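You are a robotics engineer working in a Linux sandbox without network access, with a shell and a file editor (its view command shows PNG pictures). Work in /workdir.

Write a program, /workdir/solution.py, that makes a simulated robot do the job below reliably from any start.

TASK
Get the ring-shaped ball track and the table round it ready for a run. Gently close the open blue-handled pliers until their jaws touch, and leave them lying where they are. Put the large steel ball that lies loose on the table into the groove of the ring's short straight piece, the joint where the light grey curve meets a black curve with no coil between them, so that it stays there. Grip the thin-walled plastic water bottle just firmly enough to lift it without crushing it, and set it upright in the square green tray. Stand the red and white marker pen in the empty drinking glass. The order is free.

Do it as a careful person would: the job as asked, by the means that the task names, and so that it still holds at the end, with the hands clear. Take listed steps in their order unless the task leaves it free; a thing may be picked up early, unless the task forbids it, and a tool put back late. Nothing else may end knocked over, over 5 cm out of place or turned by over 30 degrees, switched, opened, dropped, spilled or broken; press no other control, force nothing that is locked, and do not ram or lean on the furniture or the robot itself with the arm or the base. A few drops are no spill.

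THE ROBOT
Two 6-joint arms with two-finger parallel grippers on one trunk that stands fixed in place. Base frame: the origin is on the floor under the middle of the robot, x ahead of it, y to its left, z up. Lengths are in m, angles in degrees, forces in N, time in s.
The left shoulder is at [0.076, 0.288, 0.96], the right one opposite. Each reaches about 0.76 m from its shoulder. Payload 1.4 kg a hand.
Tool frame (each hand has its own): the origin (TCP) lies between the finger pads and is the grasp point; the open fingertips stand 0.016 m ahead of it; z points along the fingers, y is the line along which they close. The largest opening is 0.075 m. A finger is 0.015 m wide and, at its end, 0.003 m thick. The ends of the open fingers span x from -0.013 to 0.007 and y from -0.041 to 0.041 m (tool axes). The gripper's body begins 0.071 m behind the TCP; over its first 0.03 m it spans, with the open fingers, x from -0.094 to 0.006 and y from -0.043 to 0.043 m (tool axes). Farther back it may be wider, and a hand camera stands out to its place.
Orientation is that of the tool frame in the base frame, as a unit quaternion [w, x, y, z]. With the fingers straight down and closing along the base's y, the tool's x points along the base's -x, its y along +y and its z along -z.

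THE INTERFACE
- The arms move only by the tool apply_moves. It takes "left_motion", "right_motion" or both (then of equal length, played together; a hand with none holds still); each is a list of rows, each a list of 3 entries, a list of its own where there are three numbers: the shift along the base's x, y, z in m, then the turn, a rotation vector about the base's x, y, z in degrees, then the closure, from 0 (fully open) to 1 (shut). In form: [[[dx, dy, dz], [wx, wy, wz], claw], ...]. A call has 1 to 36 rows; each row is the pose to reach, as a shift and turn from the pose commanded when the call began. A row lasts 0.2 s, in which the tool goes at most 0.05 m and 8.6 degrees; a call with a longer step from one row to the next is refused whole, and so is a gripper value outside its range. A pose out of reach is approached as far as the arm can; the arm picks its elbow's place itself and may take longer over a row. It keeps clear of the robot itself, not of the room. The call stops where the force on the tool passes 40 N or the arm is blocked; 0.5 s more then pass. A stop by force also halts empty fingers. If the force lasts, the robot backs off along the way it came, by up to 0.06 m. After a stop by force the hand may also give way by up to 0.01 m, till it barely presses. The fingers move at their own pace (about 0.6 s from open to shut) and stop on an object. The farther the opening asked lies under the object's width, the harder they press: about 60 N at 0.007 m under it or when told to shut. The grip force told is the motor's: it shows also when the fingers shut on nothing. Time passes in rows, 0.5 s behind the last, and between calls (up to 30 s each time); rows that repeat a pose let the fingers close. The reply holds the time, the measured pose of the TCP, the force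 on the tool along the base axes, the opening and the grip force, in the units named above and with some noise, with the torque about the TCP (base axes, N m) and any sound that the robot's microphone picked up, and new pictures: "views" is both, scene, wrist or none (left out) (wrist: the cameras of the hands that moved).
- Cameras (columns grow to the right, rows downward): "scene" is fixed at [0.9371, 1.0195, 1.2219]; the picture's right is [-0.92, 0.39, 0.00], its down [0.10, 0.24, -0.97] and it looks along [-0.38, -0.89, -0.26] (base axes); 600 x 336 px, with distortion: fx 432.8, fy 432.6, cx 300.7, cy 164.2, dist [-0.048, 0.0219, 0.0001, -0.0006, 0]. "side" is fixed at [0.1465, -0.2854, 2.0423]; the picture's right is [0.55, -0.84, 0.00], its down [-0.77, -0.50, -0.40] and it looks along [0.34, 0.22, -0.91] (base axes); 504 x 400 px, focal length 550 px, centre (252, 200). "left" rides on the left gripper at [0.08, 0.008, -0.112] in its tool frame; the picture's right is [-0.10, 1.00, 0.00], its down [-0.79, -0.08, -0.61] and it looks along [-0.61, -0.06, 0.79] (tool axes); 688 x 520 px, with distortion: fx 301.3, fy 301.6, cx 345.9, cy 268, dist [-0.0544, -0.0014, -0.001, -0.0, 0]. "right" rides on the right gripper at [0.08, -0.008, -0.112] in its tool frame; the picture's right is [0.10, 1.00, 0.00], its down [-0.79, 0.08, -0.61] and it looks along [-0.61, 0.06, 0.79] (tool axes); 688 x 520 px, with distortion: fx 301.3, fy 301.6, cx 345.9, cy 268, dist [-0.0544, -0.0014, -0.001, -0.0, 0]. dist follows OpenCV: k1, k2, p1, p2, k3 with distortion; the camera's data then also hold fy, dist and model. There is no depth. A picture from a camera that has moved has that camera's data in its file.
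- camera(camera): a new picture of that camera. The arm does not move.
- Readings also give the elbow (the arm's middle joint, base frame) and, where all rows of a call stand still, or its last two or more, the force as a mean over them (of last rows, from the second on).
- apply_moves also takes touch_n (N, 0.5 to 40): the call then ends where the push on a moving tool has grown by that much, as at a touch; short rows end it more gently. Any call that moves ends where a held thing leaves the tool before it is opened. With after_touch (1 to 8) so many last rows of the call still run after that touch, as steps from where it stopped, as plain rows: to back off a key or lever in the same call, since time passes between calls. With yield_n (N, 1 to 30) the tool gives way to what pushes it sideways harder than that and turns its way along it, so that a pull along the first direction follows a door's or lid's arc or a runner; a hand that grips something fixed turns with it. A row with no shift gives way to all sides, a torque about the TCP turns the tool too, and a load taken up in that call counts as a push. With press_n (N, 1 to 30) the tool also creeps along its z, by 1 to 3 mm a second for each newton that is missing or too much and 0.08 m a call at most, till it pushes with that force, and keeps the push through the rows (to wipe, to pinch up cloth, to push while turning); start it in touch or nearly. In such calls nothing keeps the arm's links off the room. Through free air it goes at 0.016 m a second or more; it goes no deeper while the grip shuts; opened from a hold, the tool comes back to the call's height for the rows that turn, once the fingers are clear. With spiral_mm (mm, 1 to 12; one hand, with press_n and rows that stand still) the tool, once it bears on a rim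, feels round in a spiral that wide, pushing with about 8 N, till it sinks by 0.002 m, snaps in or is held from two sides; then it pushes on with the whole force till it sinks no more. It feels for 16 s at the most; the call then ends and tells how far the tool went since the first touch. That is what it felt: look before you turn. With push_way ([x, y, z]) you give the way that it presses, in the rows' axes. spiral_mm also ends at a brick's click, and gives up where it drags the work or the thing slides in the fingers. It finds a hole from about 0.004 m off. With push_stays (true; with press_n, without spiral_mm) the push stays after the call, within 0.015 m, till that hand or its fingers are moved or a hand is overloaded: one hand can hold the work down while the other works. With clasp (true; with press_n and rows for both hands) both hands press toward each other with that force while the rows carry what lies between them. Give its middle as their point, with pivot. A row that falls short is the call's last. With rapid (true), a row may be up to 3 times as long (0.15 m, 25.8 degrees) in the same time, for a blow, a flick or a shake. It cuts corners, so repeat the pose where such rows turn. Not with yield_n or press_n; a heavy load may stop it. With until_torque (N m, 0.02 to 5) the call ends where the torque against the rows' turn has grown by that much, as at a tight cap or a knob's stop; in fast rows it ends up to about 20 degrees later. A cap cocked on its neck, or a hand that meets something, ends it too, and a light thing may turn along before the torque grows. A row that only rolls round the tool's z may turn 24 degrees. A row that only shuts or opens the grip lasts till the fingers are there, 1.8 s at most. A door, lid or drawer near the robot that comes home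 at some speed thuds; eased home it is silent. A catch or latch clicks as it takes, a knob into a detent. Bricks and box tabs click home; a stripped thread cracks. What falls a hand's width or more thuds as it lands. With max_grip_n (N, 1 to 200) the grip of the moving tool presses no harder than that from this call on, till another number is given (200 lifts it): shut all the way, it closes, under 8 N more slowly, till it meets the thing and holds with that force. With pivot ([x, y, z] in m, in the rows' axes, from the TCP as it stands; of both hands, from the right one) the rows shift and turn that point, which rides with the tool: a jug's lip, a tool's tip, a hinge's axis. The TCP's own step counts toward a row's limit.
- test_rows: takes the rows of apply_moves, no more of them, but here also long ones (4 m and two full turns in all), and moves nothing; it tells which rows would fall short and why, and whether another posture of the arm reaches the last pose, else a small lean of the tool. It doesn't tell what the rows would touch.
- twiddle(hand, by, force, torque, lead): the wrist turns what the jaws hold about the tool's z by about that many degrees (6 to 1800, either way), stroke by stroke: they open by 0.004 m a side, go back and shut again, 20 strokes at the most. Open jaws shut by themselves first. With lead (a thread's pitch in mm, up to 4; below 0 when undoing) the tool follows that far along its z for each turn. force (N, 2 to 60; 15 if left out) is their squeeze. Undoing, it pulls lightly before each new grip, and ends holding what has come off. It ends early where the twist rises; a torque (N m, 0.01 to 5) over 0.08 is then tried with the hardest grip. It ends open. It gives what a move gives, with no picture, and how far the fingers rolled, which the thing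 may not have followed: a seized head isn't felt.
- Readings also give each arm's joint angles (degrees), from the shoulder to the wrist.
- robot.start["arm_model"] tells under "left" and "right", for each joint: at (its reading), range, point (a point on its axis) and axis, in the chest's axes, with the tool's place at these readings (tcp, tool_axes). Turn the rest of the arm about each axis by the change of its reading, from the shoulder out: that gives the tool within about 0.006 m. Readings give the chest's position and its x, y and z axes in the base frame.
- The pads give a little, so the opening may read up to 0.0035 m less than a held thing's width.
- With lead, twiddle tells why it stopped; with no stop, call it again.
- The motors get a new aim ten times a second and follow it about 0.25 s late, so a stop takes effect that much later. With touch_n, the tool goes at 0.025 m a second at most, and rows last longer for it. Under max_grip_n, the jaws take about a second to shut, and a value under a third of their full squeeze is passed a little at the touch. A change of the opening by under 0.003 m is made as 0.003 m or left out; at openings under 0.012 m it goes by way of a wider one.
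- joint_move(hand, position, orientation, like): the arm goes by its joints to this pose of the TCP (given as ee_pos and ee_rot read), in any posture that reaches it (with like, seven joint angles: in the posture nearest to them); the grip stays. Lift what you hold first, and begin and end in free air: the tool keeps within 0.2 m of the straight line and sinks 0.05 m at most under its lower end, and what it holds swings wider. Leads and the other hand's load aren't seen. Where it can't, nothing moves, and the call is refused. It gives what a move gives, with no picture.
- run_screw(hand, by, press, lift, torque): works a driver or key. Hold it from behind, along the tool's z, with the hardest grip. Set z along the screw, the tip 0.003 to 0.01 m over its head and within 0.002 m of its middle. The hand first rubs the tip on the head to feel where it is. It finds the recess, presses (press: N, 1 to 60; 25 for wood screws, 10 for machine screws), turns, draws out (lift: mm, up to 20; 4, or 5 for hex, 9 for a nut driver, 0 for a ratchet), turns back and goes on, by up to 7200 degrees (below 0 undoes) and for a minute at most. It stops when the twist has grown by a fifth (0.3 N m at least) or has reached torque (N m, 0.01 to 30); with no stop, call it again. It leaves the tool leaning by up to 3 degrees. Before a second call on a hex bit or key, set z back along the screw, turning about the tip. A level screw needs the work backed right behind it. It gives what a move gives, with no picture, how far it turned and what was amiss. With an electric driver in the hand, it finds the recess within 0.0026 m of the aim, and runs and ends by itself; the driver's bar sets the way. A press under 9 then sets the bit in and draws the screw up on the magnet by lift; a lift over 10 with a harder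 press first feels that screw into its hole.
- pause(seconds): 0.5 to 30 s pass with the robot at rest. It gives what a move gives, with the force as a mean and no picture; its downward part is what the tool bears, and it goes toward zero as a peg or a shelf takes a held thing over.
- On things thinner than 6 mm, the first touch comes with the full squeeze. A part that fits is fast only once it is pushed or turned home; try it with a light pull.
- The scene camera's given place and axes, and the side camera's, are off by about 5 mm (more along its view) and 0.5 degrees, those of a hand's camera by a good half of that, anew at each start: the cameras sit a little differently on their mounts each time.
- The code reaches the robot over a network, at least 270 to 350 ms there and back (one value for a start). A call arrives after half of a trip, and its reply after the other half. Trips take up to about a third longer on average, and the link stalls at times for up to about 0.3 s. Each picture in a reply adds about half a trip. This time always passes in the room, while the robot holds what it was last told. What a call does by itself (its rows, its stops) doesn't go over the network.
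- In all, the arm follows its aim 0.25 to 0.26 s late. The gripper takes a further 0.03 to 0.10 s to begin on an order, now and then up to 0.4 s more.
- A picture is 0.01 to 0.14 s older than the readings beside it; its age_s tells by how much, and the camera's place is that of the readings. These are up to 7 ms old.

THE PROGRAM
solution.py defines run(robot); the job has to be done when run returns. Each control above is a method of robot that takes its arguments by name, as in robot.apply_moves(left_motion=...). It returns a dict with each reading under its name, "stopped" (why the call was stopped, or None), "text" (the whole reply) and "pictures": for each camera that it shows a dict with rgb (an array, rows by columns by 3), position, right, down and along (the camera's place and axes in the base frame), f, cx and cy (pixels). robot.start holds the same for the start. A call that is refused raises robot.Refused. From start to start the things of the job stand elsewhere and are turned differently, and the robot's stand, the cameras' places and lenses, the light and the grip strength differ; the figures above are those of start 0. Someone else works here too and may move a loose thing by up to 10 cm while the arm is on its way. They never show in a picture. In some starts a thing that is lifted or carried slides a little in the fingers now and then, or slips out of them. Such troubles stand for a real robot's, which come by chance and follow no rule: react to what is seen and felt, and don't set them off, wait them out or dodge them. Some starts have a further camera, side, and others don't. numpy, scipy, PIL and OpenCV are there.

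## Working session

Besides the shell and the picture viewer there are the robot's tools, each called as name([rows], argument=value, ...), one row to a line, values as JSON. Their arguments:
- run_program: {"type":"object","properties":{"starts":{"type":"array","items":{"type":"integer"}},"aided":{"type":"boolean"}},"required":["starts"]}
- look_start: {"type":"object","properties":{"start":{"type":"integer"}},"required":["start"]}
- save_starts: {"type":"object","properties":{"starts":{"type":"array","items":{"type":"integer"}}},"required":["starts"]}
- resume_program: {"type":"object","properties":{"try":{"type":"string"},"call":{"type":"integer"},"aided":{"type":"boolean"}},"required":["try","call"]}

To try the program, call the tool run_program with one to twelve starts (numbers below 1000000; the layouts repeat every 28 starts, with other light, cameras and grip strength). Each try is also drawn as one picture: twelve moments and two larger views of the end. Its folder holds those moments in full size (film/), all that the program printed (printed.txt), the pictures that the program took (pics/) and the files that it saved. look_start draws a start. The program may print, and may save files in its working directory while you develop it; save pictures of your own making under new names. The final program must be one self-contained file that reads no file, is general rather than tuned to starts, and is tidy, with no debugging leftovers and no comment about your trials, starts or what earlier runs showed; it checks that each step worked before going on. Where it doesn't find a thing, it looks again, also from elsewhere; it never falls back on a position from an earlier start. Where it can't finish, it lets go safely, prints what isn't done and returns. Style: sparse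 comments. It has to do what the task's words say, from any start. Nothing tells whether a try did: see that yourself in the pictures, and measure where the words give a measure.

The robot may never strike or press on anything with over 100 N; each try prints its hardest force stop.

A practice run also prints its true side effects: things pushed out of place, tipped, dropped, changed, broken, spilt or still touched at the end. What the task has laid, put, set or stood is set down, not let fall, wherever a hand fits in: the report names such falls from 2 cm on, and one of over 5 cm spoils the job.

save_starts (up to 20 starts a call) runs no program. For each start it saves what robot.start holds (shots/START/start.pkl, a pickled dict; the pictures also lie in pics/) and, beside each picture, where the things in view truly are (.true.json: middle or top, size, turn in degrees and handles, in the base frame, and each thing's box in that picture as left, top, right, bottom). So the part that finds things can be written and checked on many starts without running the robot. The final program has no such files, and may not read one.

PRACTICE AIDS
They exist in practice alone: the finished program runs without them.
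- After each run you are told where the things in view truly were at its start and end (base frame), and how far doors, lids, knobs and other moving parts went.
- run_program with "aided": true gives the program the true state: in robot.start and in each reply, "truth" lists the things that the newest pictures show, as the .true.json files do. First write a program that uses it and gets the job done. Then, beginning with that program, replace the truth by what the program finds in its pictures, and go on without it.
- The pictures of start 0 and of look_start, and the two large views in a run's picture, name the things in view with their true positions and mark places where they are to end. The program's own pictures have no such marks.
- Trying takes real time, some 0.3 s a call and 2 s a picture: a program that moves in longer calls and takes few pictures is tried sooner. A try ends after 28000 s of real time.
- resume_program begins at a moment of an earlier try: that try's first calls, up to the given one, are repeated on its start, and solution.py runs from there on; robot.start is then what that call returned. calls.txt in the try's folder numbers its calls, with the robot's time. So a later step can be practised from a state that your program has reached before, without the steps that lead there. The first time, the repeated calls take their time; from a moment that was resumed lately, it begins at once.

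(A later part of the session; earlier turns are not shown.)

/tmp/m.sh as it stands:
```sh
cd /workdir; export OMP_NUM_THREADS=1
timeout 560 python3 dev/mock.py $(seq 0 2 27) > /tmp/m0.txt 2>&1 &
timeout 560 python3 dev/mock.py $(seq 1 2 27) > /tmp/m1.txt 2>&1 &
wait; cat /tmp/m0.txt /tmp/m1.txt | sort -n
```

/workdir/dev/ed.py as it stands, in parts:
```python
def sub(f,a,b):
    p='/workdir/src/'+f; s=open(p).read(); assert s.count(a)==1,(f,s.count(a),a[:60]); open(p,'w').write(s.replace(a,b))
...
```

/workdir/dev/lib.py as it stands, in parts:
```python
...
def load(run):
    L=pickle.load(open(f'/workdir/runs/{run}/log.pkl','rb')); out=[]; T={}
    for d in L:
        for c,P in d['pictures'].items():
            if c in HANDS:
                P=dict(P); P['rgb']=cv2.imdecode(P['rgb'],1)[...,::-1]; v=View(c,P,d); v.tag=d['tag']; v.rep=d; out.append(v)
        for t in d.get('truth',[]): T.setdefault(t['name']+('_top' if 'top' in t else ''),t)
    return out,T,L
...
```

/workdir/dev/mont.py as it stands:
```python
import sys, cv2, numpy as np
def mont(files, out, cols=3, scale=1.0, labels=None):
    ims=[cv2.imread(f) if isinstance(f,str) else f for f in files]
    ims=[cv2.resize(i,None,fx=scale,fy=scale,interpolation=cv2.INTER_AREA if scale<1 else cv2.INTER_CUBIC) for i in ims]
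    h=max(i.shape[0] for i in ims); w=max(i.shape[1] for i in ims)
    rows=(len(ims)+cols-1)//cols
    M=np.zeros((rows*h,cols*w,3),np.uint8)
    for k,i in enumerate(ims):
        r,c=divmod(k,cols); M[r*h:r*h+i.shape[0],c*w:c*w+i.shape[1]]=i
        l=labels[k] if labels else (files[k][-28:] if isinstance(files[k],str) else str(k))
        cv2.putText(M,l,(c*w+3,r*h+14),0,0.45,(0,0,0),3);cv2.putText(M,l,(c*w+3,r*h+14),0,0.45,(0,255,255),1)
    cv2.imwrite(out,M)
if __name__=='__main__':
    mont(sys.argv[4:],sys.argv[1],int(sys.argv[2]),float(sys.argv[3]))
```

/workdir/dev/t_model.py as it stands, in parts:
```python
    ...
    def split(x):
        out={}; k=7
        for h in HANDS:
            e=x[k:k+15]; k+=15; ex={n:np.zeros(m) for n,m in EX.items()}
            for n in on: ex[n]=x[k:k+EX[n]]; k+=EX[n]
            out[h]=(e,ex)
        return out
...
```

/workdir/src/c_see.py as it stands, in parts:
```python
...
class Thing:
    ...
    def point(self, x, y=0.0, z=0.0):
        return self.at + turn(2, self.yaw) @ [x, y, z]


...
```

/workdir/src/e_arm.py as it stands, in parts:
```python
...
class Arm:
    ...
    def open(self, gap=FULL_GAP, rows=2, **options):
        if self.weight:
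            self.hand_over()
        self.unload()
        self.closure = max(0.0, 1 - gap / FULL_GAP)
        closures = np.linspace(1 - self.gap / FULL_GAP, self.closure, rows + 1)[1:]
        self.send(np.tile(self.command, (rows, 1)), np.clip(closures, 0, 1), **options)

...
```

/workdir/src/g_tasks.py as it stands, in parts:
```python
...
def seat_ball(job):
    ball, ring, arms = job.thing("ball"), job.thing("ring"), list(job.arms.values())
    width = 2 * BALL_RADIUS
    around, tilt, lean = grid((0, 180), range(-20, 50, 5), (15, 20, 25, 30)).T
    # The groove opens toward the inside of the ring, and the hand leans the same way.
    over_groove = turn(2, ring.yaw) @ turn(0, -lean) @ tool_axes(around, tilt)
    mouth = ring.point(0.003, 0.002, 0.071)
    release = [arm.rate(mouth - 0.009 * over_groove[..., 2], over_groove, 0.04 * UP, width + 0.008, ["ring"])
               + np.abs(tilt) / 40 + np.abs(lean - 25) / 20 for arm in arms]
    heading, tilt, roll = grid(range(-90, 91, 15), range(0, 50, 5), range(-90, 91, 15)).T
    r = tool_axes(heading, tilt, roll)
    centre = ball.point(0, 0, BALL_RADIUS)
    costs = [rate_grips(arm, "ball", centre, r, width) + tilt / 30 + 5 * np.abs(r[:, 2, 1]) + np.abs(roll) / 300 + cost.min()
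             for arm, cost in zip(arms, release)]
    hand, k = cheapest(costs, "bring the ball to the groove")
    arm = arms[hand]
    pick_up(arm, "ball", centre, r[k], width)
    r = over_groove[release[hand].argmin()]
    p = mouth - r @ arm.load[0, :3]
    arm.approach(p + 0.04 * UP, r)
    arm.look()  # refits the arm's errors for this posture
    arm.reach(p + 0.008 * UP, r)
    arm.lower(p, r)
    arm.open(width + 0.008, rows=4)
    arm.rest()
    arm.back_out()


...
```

run_program(starts=[442876,571201,43682,814946,860111,28905,721117,516151], aided=true)

```text
start 442876: the program ran to its end; ended at 284 s after 118 calls; force stops 0; side effects: none; picture: runs/034_start442876/film.png
truly, at the start (base frame, m): pliers handle middle [0.409, -0.009, 0.755], turned to 25.0 degrees (shut 0.0, open 30.0); large steel ball middle [0.569, 0.082, 0.759], turned 27.0 degrees; straight track groove top [0.655, 0.192, 0.791], turned -10.0 degrees; water bottle middle [0.74, -0.22, 0.856], turned -77.0 degrees; pin tray top [0.601, -0.163, 0.752], turned -135.0 degrees; marker pen middle [0.638, -0.028, 0.759], turned 108.0 degrees; rinsing glass middle [0.769, 0.03, 0.796], turned -38.0 degrees; pin tray middle [0.601, -0.163, 0.76], turned -135.0 degrees; long-nose pliers middle [0.446, 0.021, 0.755], turned -45.0 degrees; lid middle [0.74, -0.22, 0.96], turned -78.0 degrees; speckled track curve middle [0.554, 0.266, 0.787], turned -135.0 degrees
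truly, at the end (base frame, m): pliers handle middle [0.409, -0.009, 0.755], turned to 25.0 degrees (shut 0.0, open 30.0); large steel ball middle [0.667, 0.189, 0.808], turned 39.0 degrees; straight track groove top [0.655, 0.19, 0.791], turned -10.0 degrees; water bottle middle [0.74, -0.22, 0.856], turned -77.0 degrees; pin tray top [0.601, -0.163, 0.752], turned -135.0 degrees; marker pen middle [0.638, -0.028, 0.759], turned 108.0 degrees; rinsing glass middle [0.769, 0.03, 0.796], turned -38.0 degrees; taped coil middle [0.517, 0.4, 0.789], turned -98.0 degrees; sensor wire middle [0.581, 0.379, 0.792]; sensor wire middle [0.581, 0.366, 0.791]; speckled track curve middle [0.554, 0.266, 0.787], turned -135.0 degrees; sensor wire middle [0.46, 0.597, 0.754]; sensor wire middle [0.468, 0.597, 0.755]; coil lead middle [0.489, 0.61, 0.754]; coil lead middle [0.478, 0.617, 0.752]; charcoal track curve middle [0.596, 0.519, 0.783], turned -135.0 degrees
truly, parts that move: pliers handle turns from 0 (shut) to 30 (open) degrees: 25 at the start, 25 to 25 on the way, 25 at the end
along 13.3
ball [12.   1.1 17. ]

start 571201: the program ran to its end; ended at 294 s after 122 calls; force stops 0; side effects: none; picture: runs/034_start571201/film.png
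truly, at the start (base frame, m): pliers handle middle [0.374, -0.044, 0.755], turned to 25.0 degrees (shut 0.0, open 30.0); large steel ball middle [0.532, 0.081, 0.759], turned -119.0 degrees; straight track groove top [0.62, 0.156, 0.791], turned -10.0 degrees; water bottle middle [0.736, -0.228, 0.856], turned 33.0 degrees; pin tray top [0.566, -0.198, 0.752], turned -135.0 degrees; marker pen middle [0.463, -0.129, 0.759], turned 29.0 degrees; rinsing glass middle [0.643, -0.026, 0.796], turned -159.0 degrees; long-nose pliers middle [0.41, -0.014, 0.755], turned -45.0 degrees; speckled track curve middle [0.518, 0.231, 0.787], turned -135.0 degrees; steel ball middle [0.478, 0.341, 0.798], turned -135.0 degrees; coil lead middle [0.448, 0.388, 0.796]; taped coil middle [0.482, 0.365, 0.789], turned -98.0 degrees; pin tray middle [0.566, -0.198, 0.76], turned -135.0 degrees; sensor wire middle [0.545, 0.331, 0.791]; sensor wire middle [0.546, 0.344, 0.792]; straight track piece middle [0.619, 0.152, 0.781], turned -10.0 degrees
truly, at the end (base frame, m): pliers handle middle [0.374, -0.044, 0.755], turned to 25.0 degrees (shut 0.0, open 30.0); large steel ball middle [0.632, 0.155, 0.808], turned -81.0 degrees; straight track groove top [0.62, 0.156, 0.791], turned -10.0 degrees; water bottle middle [0.736, -0.228, 0.856], turned 33.0 degrees; pin tray top [0.566, -0.198, 0.752], turned -135.0 degrees; marker pen middle [0.463, -0.129, 0.759], turned 29.0 degrees; rinsing glass middle [0.643, -0.026, 0.796], turned -159.0 degrees; steel ball middle [0.478, 0.341, 0.798], turned -135.0 degrees; taped coil middle [0.482, 0.365, 0.789], turned -98.0 degrees; sensor wire middle [0.546, 0.344, 0.792]; sensor wire middle [0.545, 0.331, 0.791]; sensor wire middle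 [0.425, 0.562, 0.754]; sensor wire middle [0.433, 0.562, 0.755]; speckled track curve middle [0.518, 0.231, 0.787], turned -135.0 degrees; coil lead middle [0.454, 0.575, 0.754]; charcoal track curve middle [0.56, 0.483, 0.783], turned -135.0 degrees
truly, parts that move: pliers handle turns from 0 (shut) to 30 (open) degrees: 25 at the start, 25 to 25 on the way, 25 at the end; tare button slides from 0 (shut) to 2 (open) mm: -0 at the start, -0 to -0 on the way, -0 at the end
along 17.7
ball [12.   1.1 17. ]

start 43682: the program ran to its end; ended at 293 s after 116 calls; force stops 0; side effects: none; picture: runs/034_start43682/film.png
truly, at the start (base frame, m): pliers handle middle [0.339, -0.009, 0.755], turned to 25.0 degrees (shut 0.0, open 30.0); large steel ball middle [0.5, 0.095, 0.759], turned -144.0 degrees; straight track groove top [0.584, 0.192, 0.791], turned -10.0 degrees; water bottle middle [0.668, -0.209, 0.856], turned -46.0 degrees; pin tray top [0.53, -0.163, 0.752], turned -135.0 degrees; marker pen middle [0.474, 0.036, 0.759], turned -46.0 degrees; rinsing glass middle [0.598, 0.04, 0.796], turned -179.0 degrees; long-nose pliers middle [0.375, 0.021, 0.755], turned -45.0 degrees; speckled track curve middle [0.483, 0.266, 0.787], turned -135.0 degrees; pin tray middle [0.53, -0.163, 0.76], turned -135.0 degrees; steel ball middle [0.443, 0.376, 0.798], turned -135.0 degrees; coil lead middle [0.412, 0.424, 0.796]; taped coil middle [0.446, 0.4, 0.789], turned -98.0 degrees; lid middle [0.668, -0.209, 0.96], turned -46.0 degrees; straight track piece middle [0.583, 0.187, 0.781], turned -10.0 degrees; sensor wire middle [0.51, 0.366, 0.791]
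truly, at the end (base frame, m): pliers handle middle [0.339, -0.009, 0.755], turned to 25.0 degrees (shut 0.0, open 30.0); large steel ball middle [0.589, 0.19, 0.809], turned -24.0 degrees; straight track groove top [0.584, 0.19, 0.791], turned -10.0 degrees; water bottle middle [0.668, -0.209, 0.856], turned -46.0 degrees; pin tray top [0.53, -0.163, 0.752], turned -135.0 degrees; marker pen middle [0.474, 0.036, 0.759], turned -46.0 degrees; rinsing glass middle [0.598, 0.04, 0.796], turned -179.0 degrees; steel ball middle [0.443, 0.376, 0.798], turned -135.0 degrees; taped coil middle [0.446, 0.4, 0.789], turned -98.0 degrees; speckled track curve middle [0.483, 0.266, 0.787], turned -135.0 degrees; charcoal track curve middle [0.525, 0.519, 0.783], turned -135.0 degrees; sensor wire middle [0.39, 0.597, 0.754]; sensor wire middle [0.398, 0.597, 0.755]; jumper wire middle [0.586, 0.385, 0.796]; jumper wire middle [0.598, 0.368, 0.799]; coil lead middle [0.418, 0.61, 0.754]
truly, parts that move: pliers handle turns from 0 (shut) to 30 (open) degrees: 25 at the start, 25 to 25 on the way, 25 at the end; tare button slides from 0 (shut) to 2 (open) mm: -0 at the start, -0 to -0 on the way, -0 at the end
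along 7.6
ball [ 4.9  0.9 18. ]

start 814946: the program ran to its end; ended at 303 s after 128 calls; force stops 0; side effects: none; picture: runs/034_start814946/film.png
truly, at the start (base frame, m): pliers handle middle [0.445, -0.044, 0.755], turned to 25.0 degrees (shut 0.0, open 30.0); large steel ball middle [0.597, 0.08, 0.759], turned 31.0 degrees; straight track groove top [0.69, 0.157, 0.791], turned -10.0 degrees; water bottle middle [0.752, -0.082, 0.856], turned 12.0 degrees; pin tray top [0.636, -0.198, 0.752], turned -135.0 degrees; marker pen middle [0.603, -0.047, 0.759], turned 132.0 degrees; rinsing glass middle [0.672, -0.008, 0.796], turned 27.0 degrees; coil lead middle [0.518, 0.388, 0.796]; steel ball middle [0.549, 0.341, 0.798], turned -135.0 degrees; taped coil middle [0.552, 0.365, 0.789], turned -98.0 degrees; long-nose pliers middle [0.481, -0.014, 0.755], turned -45.0 degrees; speckled track curve middle [0.589, 0.231, 0.787], turned -135.0 degrees; sensor wire middle [0.495, 0.562, 0.754]; sensor wire middle [0.504, 0.562, 0.755]
truly, at the end (base frame, m): pliers handle middle [0.445, -0.044, 0.755], turned to 25.0 degrees (shut 0.0, open 30.0); large steel ball middle [0.696, 0.152, 0.809], turned 49.0 degrees; straight track groove top [0.69, 0.152, 0.791], turned -10.0 degrees; water bottle middle [0.752, -0.082, 0.856], turned 12.0 degrees; pin tray top [0.636, -0.198, 0.752], turned -135.0 degrees; marker pen middle [0.603, -0.047, 0.759], turned 132.0 degrees; rinsing glass middle [0.672, -0.008, 0.796], turned 27.0 degrees; steel ball middle [0.549, 0.341, 0.798], turned -135.0 degrees; taped coil middle [0.552, 0.365, 0.789], turned -98.0 degrees; sensor wire middle [0.495, 0.562, 0.754]; sensor wire middle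 [0.504, 0.562, 0.755]; coil lead middle [0.513, 0.582, 0.752]; coil lead middle [0.524, 0.575, 0.754]; speckled track curve middle [0.589, 0.231, 0.787], turned -135.0 degrees; charcoal track curve middle [0.631, 0.483, 0.783], turned -135.0 degrees; jumper wire middle [0.692, 0.35, 0.796]
truly, parts that move: pliers handle turns from 0 (shut) to 30 (open) degrees: 25 at the start, 25 to 25 on the way, 25 at the end
along 13.6
ball [ 5.9  1.  18. ]

start 860111: the program ran to its end; ended at 301 s after 125 calls; force stops 0; side effects: none; picture: runs/034_start860111/film.png
truly, at the start (base frame, m): pliers handle middle [0.374, 0.027, 0.755], turned to 25.0 degrees (shut 0.0, open 30.0); large steel ball middle [0.509, 0.127, 0.759], turned -46.0 degrees; straight track groove top [0.62, 0.227, 0.791], turned -10.0 degrees; water bottle middle [0.778, -0.124, 0.856], turned -119.0 degrees; pin tray top [0.566, -0.127, 0.752], turned -135.0 degrees; marker pen middle [0.491, -0.062, 0.759], turned -156.0 degrees; rinsing glass middle [0.713, 0.027, 0.796], turned -58.0 degrees; long-nose pliers middle [0.41, 0.057, 0.755], turned -45.0 degrees; speckled track curve middle [0.518, 0.301, 0.787], turned -135.0 degrees; pin tray middle [0.566, -0.127, 0.76], turned -135.0 degrees; steel ball middle [0.478, 0.411, 0.798], turned -135.0 degrees
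truly, at the end (base frame, m): pliers handle middle [0.374, 0.027, 0.755], turned to 25.0 degrees (shut 0.0, open 30.0); large steel ball middle [0.633, 0.224, 0.808], turned 61.0 degrees; straight track groove top [0.619, 0.226, 0.791], turned -10.0 degrees; water bottle middle [0.778, -0.124, 0.856], turned -119.0 degrees; pin tray top [0.566, -0.127, 0.752], turned -135.0 degrees; marker pen middle [0.491, -0.062, 0.759], turned -156.0 degrees; rinsing glass middle [0.713, 0.027, 0.796], turned -58.0 degrees; speckled track curve middle [0.518, 0.301, 0.787], turned -135.0 degrees; jumper wire middle [0.621, 0.421, 0.796]; jumper wire middle [0.636, 0.415, 0.791]; jumper wire middle [0.662, 0.393, 0.79]; long-nose pliers middle [0.41, 0.057, 0.755], turned -45.0 degrees; straight track piece middle [0.619, 0.222, 0.781], turned -10.0 degrees; jumper pin middle [0.661, 0.388, 0.766], turned -81.0 degrees; jumper pin middle [0.661, 0.373, 0.766], turned -81.0 degrees; jumper pin middle [0.663, 0.377, 0.766], turned -81.0 degrees
truly, parts that move: pliers handle turns from 0 (shut) to 30 (open) degrees: 25 at the start, 25 to 25 on the way, 25 at the end; tare button slides from 0 (shut) to 2 (open) mm: -0 at the start, -0 to -0 on the way, -0 at the end
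along 18.0
ball [14.1  0.5 17. ]

start 28905: the program ran to its end; ended at 306 s after 127 calls; force stops 0; side effects: none; picture: runs/034_start28905/film.png
truly, at the start (base frame, m): pliers handle middle [0.339, -0.009, 0.755], turned to 25.0 degrees (shut 0.0, open 30.0); large steel ball middle [0.494, 0.106, 0.759], turned -177.0 degrees; straight track groove top [0.584, 0.192, 0.791], turned -10.0 degrees; water bottle middle [0.718, -0.103, 0.856], turned 149.0 degrees; pin tray top [0.53, -0.163, 0.752], turned -135.0 degrees; marker pen middle [0.354, -0.076, 0.759], turned 131.0 degrees; rinsing glass middle [0.624, -0.049, 0.796], turned 128.0 degrees; long-nose pliers middle [0.375, 0.021, 0.755], turned -45.0 degrees; pin tray middle [0.53, -0.163, 0.76], turned -135.0 degrees; speckled track curve middle [0.483, 0.266, 0.787], turned -135.0 degrees; steel ball middle [0.443, 0.376, 0.798], turned -135.0 degrees; coil lead middle [0.412, 0.424, 0.796]; taped coil middle [0.446, 0.4, 0.789], turned -98.0 degrees; straight track piece middle [0.583, 0.187, 0.781], turned -10.0 degrees; lid middle [0.718, -0.103, 0.96], turned 148.0 degrees; sensor wire middle [0.51, 0.366, 0.791]
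truly, at the end (base frame, m): pliers handle middle [0.339, -0.009, 0.755], turned to 25.0 degrees (shut 0.0, open 30.0); large steel ball middle [0.59, 0.189, 0.809], turned -58.0 degrees; straight track groove top [0.584, 0.189, 0.791], turned -10.0 degrees; water bottle middle [0.718, -0.103, 0.856], turned 149.0 degrees; pin tray top [0.53, -0.163, 0.752], turned -135.0 degrees; marker pen middle [0.354, -0.076, 0.759], turned 131.0 degrees; rinsing glass middle [0.624, -0.049, 0.796], turned 128.0 degrees; steel ball middle [0.443, 0.376, 0.798], turned -135.0 degrees; taped coil middle [0.446, 0.4, 0.789], turned -98.0 degrees; speckled track curve middle [0.483, 0.266, 0.787], turned -135.0 degrees; sensor wire middle [0.39, 0.597, 0.754]; charcoal track curve middle [0.525, 0.519, 0.783], turned -135.0 degrees; sensor wire middle [0.398, 0.597, 0.755]; jumper wire middle [0.586, 0.385, 0.796]; jumper wire middle [0.598, 0.368, 0.799]; coil lead middle [0.418, 0.61, 0.754]
truly, parts that move: pliers handle turns from 0 (shut) to 30 (open) degrees: 25 at the start, 25 to 25 on the way, 25 at the end; tare button slides from 0 (shut) to 2 (open) mm: -0 at the start, -0 to -0 on the way, -0 at the end
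along 9.5
ball [ 5.9  1.  18. ]

start 721117: the program ran to its end; ended at 303 s after 122 calls; force stops 0; side effects: none; picture: runs/034_start721117/film.png
truly, at the start (base frame, m): pliers handle middle [0.374, 0.027, 0.755], turned to 25.0 degrees (shut 0.0, open 30.0); large steel ball middle [0.53, 0.16, 0.759], turned 2.0 degrees; straight track groove top [0.62, 0.227, 0.791], turned -10.0 degrees; water bottle middle [0.753, -0.1, 0.856], turned -116.0 degrees; pin tray top [0.566, -0.127, 0.752], turned -135.0 degrees; marker pen middle [0.506, 0.046, 0.759], turned 138.0 degrees; rinsing glass middle [0.686, 0.055, 0.796], turned -140.0 degrees; pin tray middle [0.566, -0.127, 0.76], turned -135.0 degrees; long-nose pliers middle [0.41, 0.057, 0.755], turned -45.0 degrees; speckled track curve middle [0.518, 0.301, 0.787], turned -135.0 degrees; lid middle [0.753, -0.1, 0.96], turned -116.0 degrees; steel ball middle [0.478, 0.411, 0.798], turned -135.0 degrees
truly, at the end (base frame, m): pliers handle middle [0.374, 0.027, 0.755], turned to 25.0 degrees (shut 0.0, open 30.0); large steel ball middle [0.627, 0.223, 0.809], turned 102.0 degrees; straight track groove top [0.619, 0.224, 0.791], turned -10.0 degrees; water bottle middle [0.753, -0.1, 0.856], turned -116.0 degrees; pin tray top [0.566, -0.127, 0.752], turned -135.0 degrees; marker pen middle [0.506, 0.046, 0.759], turned 138.0 degrees; rinsing glass middle [0.686, 0.055, 0.796], turned -140.0 degrees; coil lead middle [0.448, 0.459, 0.796]; taped coil middle [0.482, 0.435, 0.789], turned -98.0 degrees; sensor wire middle [0.545, 0.402, 0.791]; sensor wire middle [0.546, 0.414, 0.792]; speckled track curve middle [0.518, 0.301, 0.787], turned -135.0 degrees;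 sensor wire middle [0.425, 0.632, 0.754]; sensor wire middle [0.433, 0.632, 0.755]; jumper wire middle [0.621, 0.421, 0.796]; charcoal track curve middle [0.56, 0.554, 0.783], turned -135.0 degrees
truly, parts that move: pliers handle turns from 0 (shut) to 30 (open) degrees: 25 at the start, 25 to 25 on the way, 25 at the end; tare button slides from 0 (shut) to 2 (open) mm: -0 at the start, -0 to -0 on the way, -0 at the end
along 11.1
ball [ 8.1  0.4 18. ]

start 516151: the program ran to its end; ended at 300 s after 124 calls; force stops 0; side effects: none; picture: runs/034_start516151/film.png
truly, at the start (base frame, m): pliers handle middle [0.409, -0.009, 0.755], turned to 25.0 degrees (shut 0.0, open 30.0); large steel ball middle [0.583, 0.107, 0.759], turned -70.0 degrees; straight track groove top [0.655, 0.192, 0.791], turned -10.0 degrees; water bottle middle [0.747, -0.068, 0.856], turned -74.0 degrees; pin tray top [0.601, -0.163, 0.752], turned -135.0 degrees; marker pen middle [0.516, -0.064, 0.759], turned -135.0 degrees; rinsing glass middle [0.622, 0.032, 0.796], turned 163.0 degrees; long-nose pliers middle [0.446, 0.021, 0.755], turned -45.0 degrees; speckled track curve middle [0.554, 0.266, 0.787], turned -135.0 degrees
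truly, at the end (base frame, m): pliers handle middle [0.409, -0.009, 0.755], turned to 25.0 degrees (shut 0.0, open 30.0); large steel ball middle [0.661, 0.192, 0.809], turned -52.0 degrees; straight track groove top [0.655, 0.192, 0.791], turned -10.0 degrees; water bottle middle [0.747, -0.068, 0.856], turned -74.0 degrees; pin tray top [0.601, -0.163, 0.752], turned -135.0 degrees; marker pen middle [0.516, -0.064, 0.759], turned -135.0 degrees; rinsing glass middle [0.622, 0.032, 0.796], turned 163.0 degrees; taped coil middle [0.517, 0.4, 0.789], turned -98.0 degrees; speckled track curve middle [0.554, 0.266, 0.787], turned -135.0 degrees; sensor wire middle [0.46, 0.597, 0.754]; sensor wire middle [0.468, 0.597, 0.755]; coil lead middle [0.489, 0.61, 0.754]; coil lead middle [0.478, 0.617, 0.752]; charcoal track curve middle [0.596, 0.519, 0.783], turned -135.0 degrees; jumper wire middle [0.656, 0.385, 0.796]; wire offcut middle [0.614, 0.291, 0.75], turned -135.0 degrees
truly, parts that move: pliers handle turns from 0 (shut) to 30 (open) degrees: 25 at the start, 25 to 25 on the way, 25 at the end
along 8.7
ball [ 5.9  1.  18. ]
```

```bash
cd /workdir && diff -r keep/src_032 src; cat src/c_see.py
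```

```text
# ---------------------------------------------------------------- finding things

@dataclass
class Thing:
    at: np.ndarray
    yaw: float = 0.0
    score: float = 0.0
    opening: float = 0.0

    def point(self, x, y=0.0, z=0.0):
        return self.at + turn(2, self.yaw) @ [x, y, z]


def tint(view):
    """Log colours relative to the wood."""
    logs = np.log(cv2.GaussianBlur(view.rgb.astype(np.float32), (0, 0), 0.6) + 10)
    some = logs[::4, ::4][view.layer(unhidden)[::4, ::4] > 0]
    r, g, b = some.T
    wood = (r - g > 0.04) & (r - g < 0.35) & (g - b > 0.02) & (g - b < 0.5) & (g > 4.3) & (r < 5.55)
    usual = np.median(some[wood], 0) if wood.sum() > 300 else np.log([190, 155, 130], dtype=np.float32)
    return np.moveaxis(logs - usual, -1, 0)


def ramp(value, low, high):
    return np.clip((value - low) / (high - low), 0, 1)


def red(view):
    r, g, b = view.layer(tint)
    return ramp(r - g, 0.15, 0.5) * ramp(g - b, 0.45, 0.25)


def green(view):
    r, g, b = view.layer(tint)
    return ramp(g - r, 0.3, 0.7) * ramp(g - b, -0.2, -0.05)


def blue(view):
    r, g, b = view.layer(tint)
    return ramp(b - g, 0.3, 0.7)


def yellow(view):
    r, g, b = view.layer(tint)
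    return ramp(g - b, 0.2, 0.6) * ramp(g - r, 0.3, 0.18)


def pale(view):
    r, g, b = view.layer(tint)
    return ramp(b - r, 0.05, 0.35)


def black(view):
    return ramp(view.layer(tint)[1], -0.5, -1.0)


def grey(view):
    return view.layer(pale) * (1 - view.layer(black))


def solid(view):
    return np.maximum(view.layer(pale), view.layer(black))


def hairline(view):
    return ramp(cv2.morphologyEx(view.layer(tint)[1], cv2.MORPH_BLACKHAT, np.ones((7, 7), np.uint8)), 0.03, 0.3)


# A pattern is a list of (layer, height, weight, points): where, in the thing's own frame, the layer
# should show (weight above 0) or should not (weight below 0).

def beside(curve, *offsets):
    """The curve moved to its left by each offset."""
    left = unit(np.gradient(curve, axis=0))[:, ::-1] * [-1, 1]
    return np.concatenate([curve + offset * left for offset in offsets])


def edge(layer, height, curve, offsets, weight=1.0):
    """The layer shows to the left of the curve and not to its right."""
    return [(layer, height, side * weight, beside(curve, *side * np.array(offsets))) for side in (1, -1)]


def stretch(x0, x1, y=0.0, count=8):
    return np.c_[np.linspace(x0, x1, count), np.full(count, y)]


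def tray_pattern():
    sides = [stretch(-0.043, 0.043, -TRAY_HALF, 5) @ turn(2, a)[:2, :2] for a in (0, 90, 180, 270)]
    pattern = [(green, 0.01, 4, 0.86 * np.concatenate(sides)), (green, 0.01, -4, circle(0.085, 12))]
    return pattern + [part for z in (0, TRAY_TOP) for side in sides for part in edge(green, z, side, (0.001, 0.003))]


def bottle_pattern():
    pattern = [(yellow, BOTTLE_TOP - 0.009, 2, circle(0.008, 8)), (yellow, BOTTLE_TOP - 0.009, -2, circle(0.04))]
    for z in (BOTTLE_TOP, BOTTLE_TOP - 0.02):
        pattern += [(yellow, z, 1, circle(0.0135)), (yellow, z, -1, circle(0.0175))]
    return pattern


def glass_pattern():
    around = np.r_[circle(GLASS_RADIUS - 0.004, 40), circle(GLASS_RADIUS + 0.004, 40)]
    return [(hairline, GLASS_TOP, 1, circle(GLASS_RADIUS, 60)), (hairline, GLASS_TOP, -1, around)]


def ball_pattern():
    # The ball mirrors the wood in its lower part, so its pale patch lies above its middle.
    patch, around = np.r_[circle(0.002, 6), circle(0.004, 12)], np.r_[circle(0.009), circle(0.012), circle(0.017)]
    return [(pale, 0.0125, 1, patch), (solid, 0.0125, -2, around)]


def pen_pattern():
    cap, barrel = stretch(0.026, 0.066), stretch(-0.056, 0.016)
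    ends = grid([-0.072, 0.072, -0.075, 0.075], [-0.004, 0.004])
    return [(red, PEN_RADIUS, 3, beside(cap, -0.007, -0.003, 0.003, 0.007)),
            (red, PEN_RADIUS, -2, beside(cap, -0.014, -0.011, 0.011, 0.014)),
            (red, PEN_RADIUS, 1, grid([-0.066, -0.063], [-0.004, 0.004])), (red, PEN_RADIUS, -1, ends),
            (red, PEN_RADIUS, -1, grid([-0.057, 0.018], [-0.004, 0.004])),
            (grey, PEN_RADIUS, 2, beside(barrel, -0.006, -0.002, 0.002, 0.006)),
            (grey, PEN_RADIUS, -2, beside(barrel, -0.014, -0.011, 0.011, 0.014))]


def pliers_handles(opening):
    handle = HANDLE @ turn(2, opening / 2)[:2, :2]
    return handle, handle * [1, -1]


def pliers_pattern(opening):
    jaw = stretch(0.008, 0.034, 0.002) @ turn(2, -opening / 2)[:2, :2]
    jaws, around = np.r_[jaw, circle(0.005, 8)], np.r_[beside(jaw, 0.007), circle(0.011)[4:9]]
    pattern = [(solid, 0.006, weight, np.r_[points, points * [1, -1]]) for weight, points in ((1.5, jaws), (-1.5, around))]
    for handle in pliers_handles(opening):
        beyond = [2 * handle[0] - handle[1], 2.5 * handle[-1] - 1.5 * handle[-2]]
        pattern += [(blue, 0.005, 1, beside(handle, -0.003, 0, 0.003)),
                    (blue, 0.005, -1, np.r_[beside(handle, -0.0075, 0.0075), beyond])]
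    return pattern


def track(inward, part, arc=38):
    """A line along the groove, moved inward; the origin is the middle of the straight piece."""
    if part == "straight":
        return stretch(-STRAIGHT / 2, STRAIGHT / 2, inward, 4)
    angles = np.linspace(*{"black": (-90 - arc, -100), "grey": (-87, arc - 90)}[part], 8)
    centre = [-STRAIGHT / 2 if part == "black" else STRAIGHT / 2, CURVE_RADIUS]
    return centre + (CURVE_RADIUS - inward) * level(angles)[:, :2]


def ring_pattern():
    both = [np.concatenate([track(y, part, 60) for part in ("black", "straight", "grey")]) for y in (-0.055, 0.05)]
    joint = [grid(-STRAIGHT / 2 + side * np.array([0.003, 0.007, 0.012]), [-0.028, -0.02]) for side in (-1, 1)]
    return [(black, 0.045, 2, beside(track(-0.005, "black", 60), -0.02, 0, 0.015)), (solid, 0.035, -2, both[0]),
            (grey, 0.045, 2, beside(track(-0.005, "grey", 60), -0.02, 0, 0.015)), (solid, 0.035, -2, both[1]),
            (black, 0.048, 1, joint[0]), (black, 0.048, -1, joint[1])]


def groove_pattern():
    """The corners of the track's cross-section are its outline from one side or another."""
    pattern = []
    for inward, height, side in TRACK_CORNERS:
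        line = np.concatenate([track(inward, part) for part in ("black", "straight", "grey")])
        pattern += edge(solid, height, line[::side], (0.0008, 0.002))
    for inward, height in ((-0.028, 0.046), (-0.018, 0.055), (0.018, 0.044)):
        pattern += edge(black, height, grid([-STRAIGHT / 2], [inward - 0.003, inward + 0.003]), (0.001, 0.003, 0.006), 0.2)
    return pattern


def evidence(views, layer, points):
    """From -1 to 1, whether the layer shows at points given for each view; 0 where they are hidden."""
    total, count = 0, 0
    for view, own in zip(views, points):
        pixels = view.project(own).astype(np.float32)
        seen = cv2.remap(view.layer(unhidden), pixels, None, cv2.INTER_NEAREST)
        total = total + seen * (2 * cv2.remap(view.layer(layer), pixels, None, cv2.INTER_LINEAR) - 1)
        count = count + seen
    return total / (np.maximum(count, 1) + np.float32(0.05 * (len(views) - 1)))


def search(patterns, views, centre, reach, step, yaws, allowed=None):
    """The best fit within reach of the centre; patterns maps each opening to its pattern."""
    margin = int(max(norm(part[3]).max() for pattern in patterns.values() for part in pattern) / step) + 2
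    size = 2 * int(reach / step) + 1
    ticks = step * (np.arange(size + 2 * margin) - size // 2 - margin)
    plane = (centre + np.stack(np.broadcast_arrays(ticks[:, None], ticks, 0), -1)).astype(np.float32)
    places = plane[margin:-margin, margin:-margin]
    barred = 0 if allowed is None else 2 * ~allowed(places)
    maps, best = {}, Thing(centre, score=-9)
    for (opening, pattern), yaw in product(patterns.items(), yaws):
        scores = np.zeros((size, size), np.float32)
        for layer, height, weight, points in pattern:
            if (layer, height) not in maps:
                maps[layer, height] = evidence(views, layer, [plane + height * UP] * len(views))
            cells = np.round(points @ turn(2, yaw)[:2, :2].T / step).astype(int) + margin
            scores += weight / len(cells) * sum(maps[layer, height][i:i + size, j:j + size] for i, j in cells)
        scores = scores / sum(abs(part[2]) for part in pattern) - barred
        cell = np.unravel_index(scores.argmax(), scores.shape)
        if scores[cell] > best.score:
            best = Thing(places[cell].astype(float), float(yaw), float(scores[cell]), opening)
    return best


def lid_ray(view, lid, within):
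    """The ray to the bottle's lid, if it shows near the given place; from below, it is a mere crescent."""
    scale = view.focal[0] / norm(lid - view.at)
    mask = cv2.morphologyEx((view.layer(yellow) > 0.4).astype(np.uint8), cv2.MORPH_CLOSE, np.ones((5, 5), np.uint8))
    _, _, stats, middles = cv2.connectedComponentsWithStats(mask)
    sizes = stats[:, cv2.CC_STAT_AREA] / (np.pi * (LID_RADIUS * scale) ** 2)
    sizes *= (sizes < 2.7) & (norm(middles - view.project(lid)) < within * scale)
    return view.axes @ view.local_rays(middles[sizes.argmax()])[0] if sizes.max() > 0.15 else None


def pen_scores(views, middles, axes):
    """How well pens with these middles and axes, either way round, fit the red in the pictures."""
    middles, axes = np.r_[middles, middles][:, None], np.r_[axes, -axes][:, None]
    sides = [unit(np.cross(axes, middles - view.at)) for view in views]
    parts = [part[2:] for part in pen_pattern() if part[0] is red]
    scores = sum(weight * evidence(views, red, [middles + on[:, :1] * axes + on[:, 1:] * side for side in sides]).mean(1)
                 for weight, on in parts)
    return scores.reshape(2, -1).max(0) / sum(abs(weight) for weight, _ in parts)


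def find_standing_pen(views, glass):
    disc = grid(np.linspace(-0.03, 0.03, 11), np.linspace(-0.03, 0.03, 11), [0])
    disc = disc[norm(disc) < 0.031]
    feet = np.repeat(disc, len(disc), 0) + glass.point(0, 0, GLASS_FLOOR + 0.004)
    axes = unit(np.tile(disc, (len(disc), 1)) + glass.point(0, 0, GLASS_TOP) - feet)
    scores = pen_scores(views, feet + PEN_HALF * axes, axes)
    return Thing(glass.at, bearing(axes[scores.argmax()]), scores.max()) if scores.max() > 0.3 else None


def find_seated_ball(views, ring):
    """The ball is a bright break in the dark band of the straight piece's groove."""
    places = ring.at + grid(np.linspace(-0.018, 0.018, 19), (-0.002, 0, 0.002, 0.004), [0.06]) @ turn(2, ring.yaw).T
    probes = places[:, None] + np.outer([-0.017, -0.014, -0.003, 0.003, 0.014, 0.017], level(ring.yaw))
    before, middle, behind = evidence(views, black, [probes] * len(views)).reshape(-1, 3, 2).mean(2).T
    scores = (np.minimum(before, behind) - middle) / 2
    return Thing(places[scores.argmax()] - BALL_RADIUS * UP, 0, scores.max()) if scores.max() > 0.35 else None


def tray_in_place(view, tray):
    """Whether green shows along the tray's edges wherever they are in sight."""
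    edges = [stretch(-0.045, 0.045, 0.045, 10) @ turn(2, tray.yaw + a)[:2, :2] for a in (0, 90, 180, 270)]
    points = np.array([tray.at + np.c_[edge, np.full(10, z)] for edge in edges for z in (0.004, TRAY_TOP - 0.003)])
    seen = evidence([view], green, [points])
    return np.sum(seen < -0.6) < 0.2 * np.sum(seen != 0)


@dataclass
class Kind:
    patterns: dict
    turns: float = 0
    least: float = 0.4
    least_close: float = 0.3
    fine: dict = None


KINDS = {
    "ring": Kind({0: ring_pattern()}, 360, 0.4, fine={0: groove_pattern()}),
    "tray": Kind({0: tray_pattern()}, 90, 0.25),
    "bottle": Kind({0: bottle_pattern()}, 0, 0.3),
    "glass": Kind({0: glass_pattern()}, 0, 0.2, 0.2),
    "pen": Kind({0: pen_pattern()}, 360, 0.45),
    "pliers": Kind({a: pliers_pattern(a) for a in (3, 14, 25)}, 360, 0.3,
                   fine={a: pliers_pattern(a) for a in range(-2, 33, 2)}),
    "ball": Kind({0: ball_pattern()}, 0, 0.62, 0.45),
}


def find(name, views, centre, reach, allowed=None):
    kind = KINDS[name]
    rough = search(kind.patterns, views, centre, reach, 0.003 if kind.turns else 0.0015,
                   np.arange(0, max(kind.turns, 1), 5), allowed)
    if rough.score < kind.least:
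        return None
    yaws = rough.yaw + (np.arange(-5, 5.1, 0.5) if kind.turns else np.zeros(1))
    thing = search(kind.fine or kind.patterns, views, rough.at, 0.009, 0.0006, yaws)
    thing.score = rough.score
    return thing


def find_close(name, view, old):
    """A thing as a close view shows it near its known place, if it does."""
    kind = KINDS[name]
    yaws = old.yaw + (np.arange(-8, 8.1, 1) if kind.turns else np.zeros(1))
    new = search(kind.fine or kind.patterns, [view], old.at, 0.012, 0.0008, yaws)
    if name == "pen":
        # Its ends may lie outside the picture, so only a large shift along it is believed.
        if search(kind.patterns, [view], old.at, 0.05, 0.001, [new.yaw]).score > new.score + 0.15:
            return None
        new.at -= level(new.yaw) * ((new.at - old.at) @ level(new.yaw))
    return new if new.score > kind.least_close else None
```

```bash
cd /workdir && cat dev/lib.py; cat > dev/t_perch2.py <<'E'
import pickle,glob,numpy as np,sys
rows=[]
for f in sorted(g for p in sys.argv[1:] for g in glob.glob(f'/workdir/runs/{p}*/notes.pkl')):
    name=f.split('/')[-2]
    L=pickle.load(open(f.replace('notes','log'),'rb')); N=pickle.load(open(f,'rb'))
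    last=None
    for d in L:
        T={t['name']:t for t in d.get('truth') or []}
        if 'large steel ball' in T and 'straight track groove' in T: last=T
    if not last: continue
    b,g=last['large steel ball'],last['straight track groove']
    a=np.radians(g['yaw']); v=np.array(b['centre'])-g['top']
    S=[round(float(r[1]['seated ball']['score']),2) for r in N['rounds'] if 'seated ball' in r[1]]
    rows.append((round(float(v[0]*np.cos(a)+v[1]*np.sin(a))*1e3,1),b['centre'][2],name,S))
for r in sorted(rows): print(*r)
E
OMP_NUM_THREADS=1 timeout 550 python3 dev/t_perch2.py 024 033
```

```text
import sys,glob,pickle,json,time,os
sys.path.insert(0,'/workdir/dev')
from mont import mont
for _f in sorted(glob.glob('/workdir/src/*.py')): exec(compile(open(_f).read(),_f,'exec'))
np.set_printoptions(precision=4,suppress=True,linewidth=170)
def load(run):
    L=pickle.load(open(f'/workdir/runs/{run}/log.pkl','rb')); out=[]; T={}
    for d in L:
        for c,P in d['pictures'].items():
            if c in HANDS:
                P=dict(P); P['rgb']=cv2.imdecode(P['rgb'],1)[...,::-1]; v=View(c,P,d); v.tag=d['tag']; v.rep=d; out.append(v)
        for t in d.get('truth',[]): T.setdefault(t['name']+('_top' if 'top' in t else ''),t)
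    return out,T,L
def scene(run):
    Vs,T,L=load(run); Vs=[v for v in Vs if v.tag=='view']; E,table,P=pickle.load(open(f'/workdir/dev/{run}.cal2','rb'))
    for v,(a,r) in zip(Vs,P): v.at,v.axes,v.errors=a,r,E[v.hand]
    return Vs,T,table
RUNS=['006_start0']+[f'008_start{n}' for n in (2,5,6,7,11,16,17,18,21)]
def calib(run,Vs):
    E,table,P=pickle.load(open(f'/workdir/runs/{run}/cal.pkl','rb'))
    C=Calibration.__new__(Calibration); C.errors,C.table,C.views=E,table,[v for v in Vs if v.tag=='view'][-14:]
    for v,(a,r) in zip(C.views,P): v.at,v.axes,v.errors=a,r,E[v.hand]
    return C
def draw(v,pts,im=None,col=(0,0,255),s=1):
    im=cv2.resize(v.rgb[...,::-1],None,fx=s,fy=s,interpolation=cv2.INTER_CUBIC) if im is None else im
    for u in v.project(np.array(pts)): 
        if u[0]>-900: cv2.circle(im,tuple(np.round((u+.5)*s-.5).astype(int)),1,col,-1)
    return im
def located(run):
    Vs,T,L=load(run); C=calib(run,Vs); V=[v for v in Vs if v.tag not in('view','start')]; o=pickle.load(open('/workdir/dev/012.loc','rb'))[run]
    for v,p in zip(V,o['V']): v.at,v.axes,v.errors,v.support=p
    f=lambda d:{k:Thing(**t) for k,t in d.items() if t}
    return V,C,f(o['th']),f(o['th2']),T,L
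def crop(v,point,half=.03,size=200):
    u=v.project(np.array([point]))[0]; s=half*v.focal[0]/norm(point-v.at)
    M=np.array([[2*s/size,0,u[0]-s],[0,2*s/size,u[1]-s]])
    return cv2.warpAffine(v.rgb[...,::-1],M,(size,size),flags=cv2.INTER_CUBIC|cv2.WARP_INVERSE_MAP)
def opened(run):
    "views by call number (with the poses the program gave them), notes, things at each round, log"
    L=pickle.load(open(f'/workdir/runs/{run}/log.pkl','rb')); N=pickle.load(open(f'/workdir/runs/{run}/notes.pkl','rb')); V={}
    for k,at,axes,errors,support,front in N['poses']:
        d=L[k]; (c,P),=d['pictures'].items(); P=dict(P); P['rgb']=cv2.imdecode(P['rgb'],1)[...,::-1]
        v=View(c,P,d,front); v.at,v.axes,v.errors,v.support,v.tag,v.k=at,axes,errors,support,d['tag'],k; V[k]=v
    return V,N['notes'],[(k,{n:Thing(**t) for n,t in T.items()}) for k,T in N['rounds']],L
def things_at(R,k): return [T for n,T in R if n<=k][-1]
def truth_at(L,k,name):
    for d in L[k::-1]:
        for t in d.get('truth',[]):
            if t['name']==name and 'centre' in t: return t
def job_at(run,k):
    "a Job as it stood after the last round before call k (no robot)"
    import types
    V,N,R,L=opened(run); E,table,_=pickle.load(open(f'/workdir/runs/{run}/cal.pkl','rb'))
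    job=Job(types.SimpleNamespace(start=L[k])); job.things=things_at(R,k)
    job.calibration=types.SimpleNamespace(table=table,errors=E)
    for h,a in job.arms.items(): a.errors=E[h]
    return job,V,L
-7.4 0.81 024_start862136 [0.93, 0.63, 0.93, 0.94]
-6.4 0.81 033_start721117 [0.95, 0.93, 0.95]
-6.2 0.81 033_start516151 [0.89, 0.89, 0.88]
-5.3 0.81 024_start68981 [0.61, 0.55, 0.63, 0.57]
-4.3 0.809 024_start2235 [0.87, 0.85, 0.86, 0.85, 0.89]
-4.3 0.809 024_start864309 [0.9, 0.91, 0.91, 0.91]
-4.1 0.809 024_start587486 [0.77, 0.75, 0.71, 0.75, 0.74, 0.76]
-3.3 0.809 024_start453869 [0.87, 0.88, 0.87, 0.91, 0.89]
-3.3 0.809 024_start481463 [0.95, 0.92, 0.93, 0.93, 0.91]
-3.3 0.81 024_start686153 [0.9, 0.91, 0.9]
-2.3 0.809 024_start268524 [0.76, 0.77, 0.75]
-2.3 0.809 033_start448467 [0.95, 0.96, 0.95]
-2.3 0.809 033_start634138 [0.76, 0.8, 0.79]
-1.2 0.809 024_start891457 [0.9, 0.9, 0.93]
-1.2 0.809 033_start900776 [0.94, 0.94, 0.95]
-1.1 0.81 033_start947953 [0.79, 0.8, 0.8]
-0.2 0.809 024_start41572 [0.76, 0.74, 0.77, 0.74]
-0.2 0.809 033_start179753 [0.92, 0.83, 0.9]
-0.2 0.809 033_start648595 [0.92, 0.92, 0.93, 0.9]
0.6 0.809 033_start462241 [0.9, 0.87, 0.89, 0.91, 0.9]
0.8 0.809 024_start149261 [0.73, 0.74, 0.73]
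1.8 0.809 033_start255497 [0.86, 0.86, 0.86]
1.8 0.809 033_start255588 [0.91, 0.93, 0.91]
1.8 0.809 033_start830056 [0.87, 0.88, 0.88, 0.9]
```

```bash
cd /workdir && python3 - <<'E'
exec(open('dev/ed.py').read())
sub('g_tasks.py',"""    mouth = ring.point(0.003, 0.002, 0.071)
""","""    mouth = ring.point(0.007, 0.002, 0.071)
""")
E
diff -r keep/src_032 src; bash /tmp/m.sh | grep -c "all done"; cat /tmp/m0.txt /tmp/m1.txt | grep -v "all done"; dev/build.sh dev/y6.py; python3 - <<'E'
import random
random.seed(2245)
print([28*random.randrange(1000,35000)+l for l in (0,2,3,6,8,12,15,18,20,23,26,21)])
E
```

```text
diff -r keep/src_032/g_tasks.py src/g_tasks.py
41c41
<     mouth = ring.point(0.003, 0.002, 0.071)
---
>     mouth = ring.point(0.007, 0.002, 0.071)
28
built
[272104, 798506, 284791, 57238, 137488, 277072, 433651, 519810, 962632, 785843, 354030, 283549]
```

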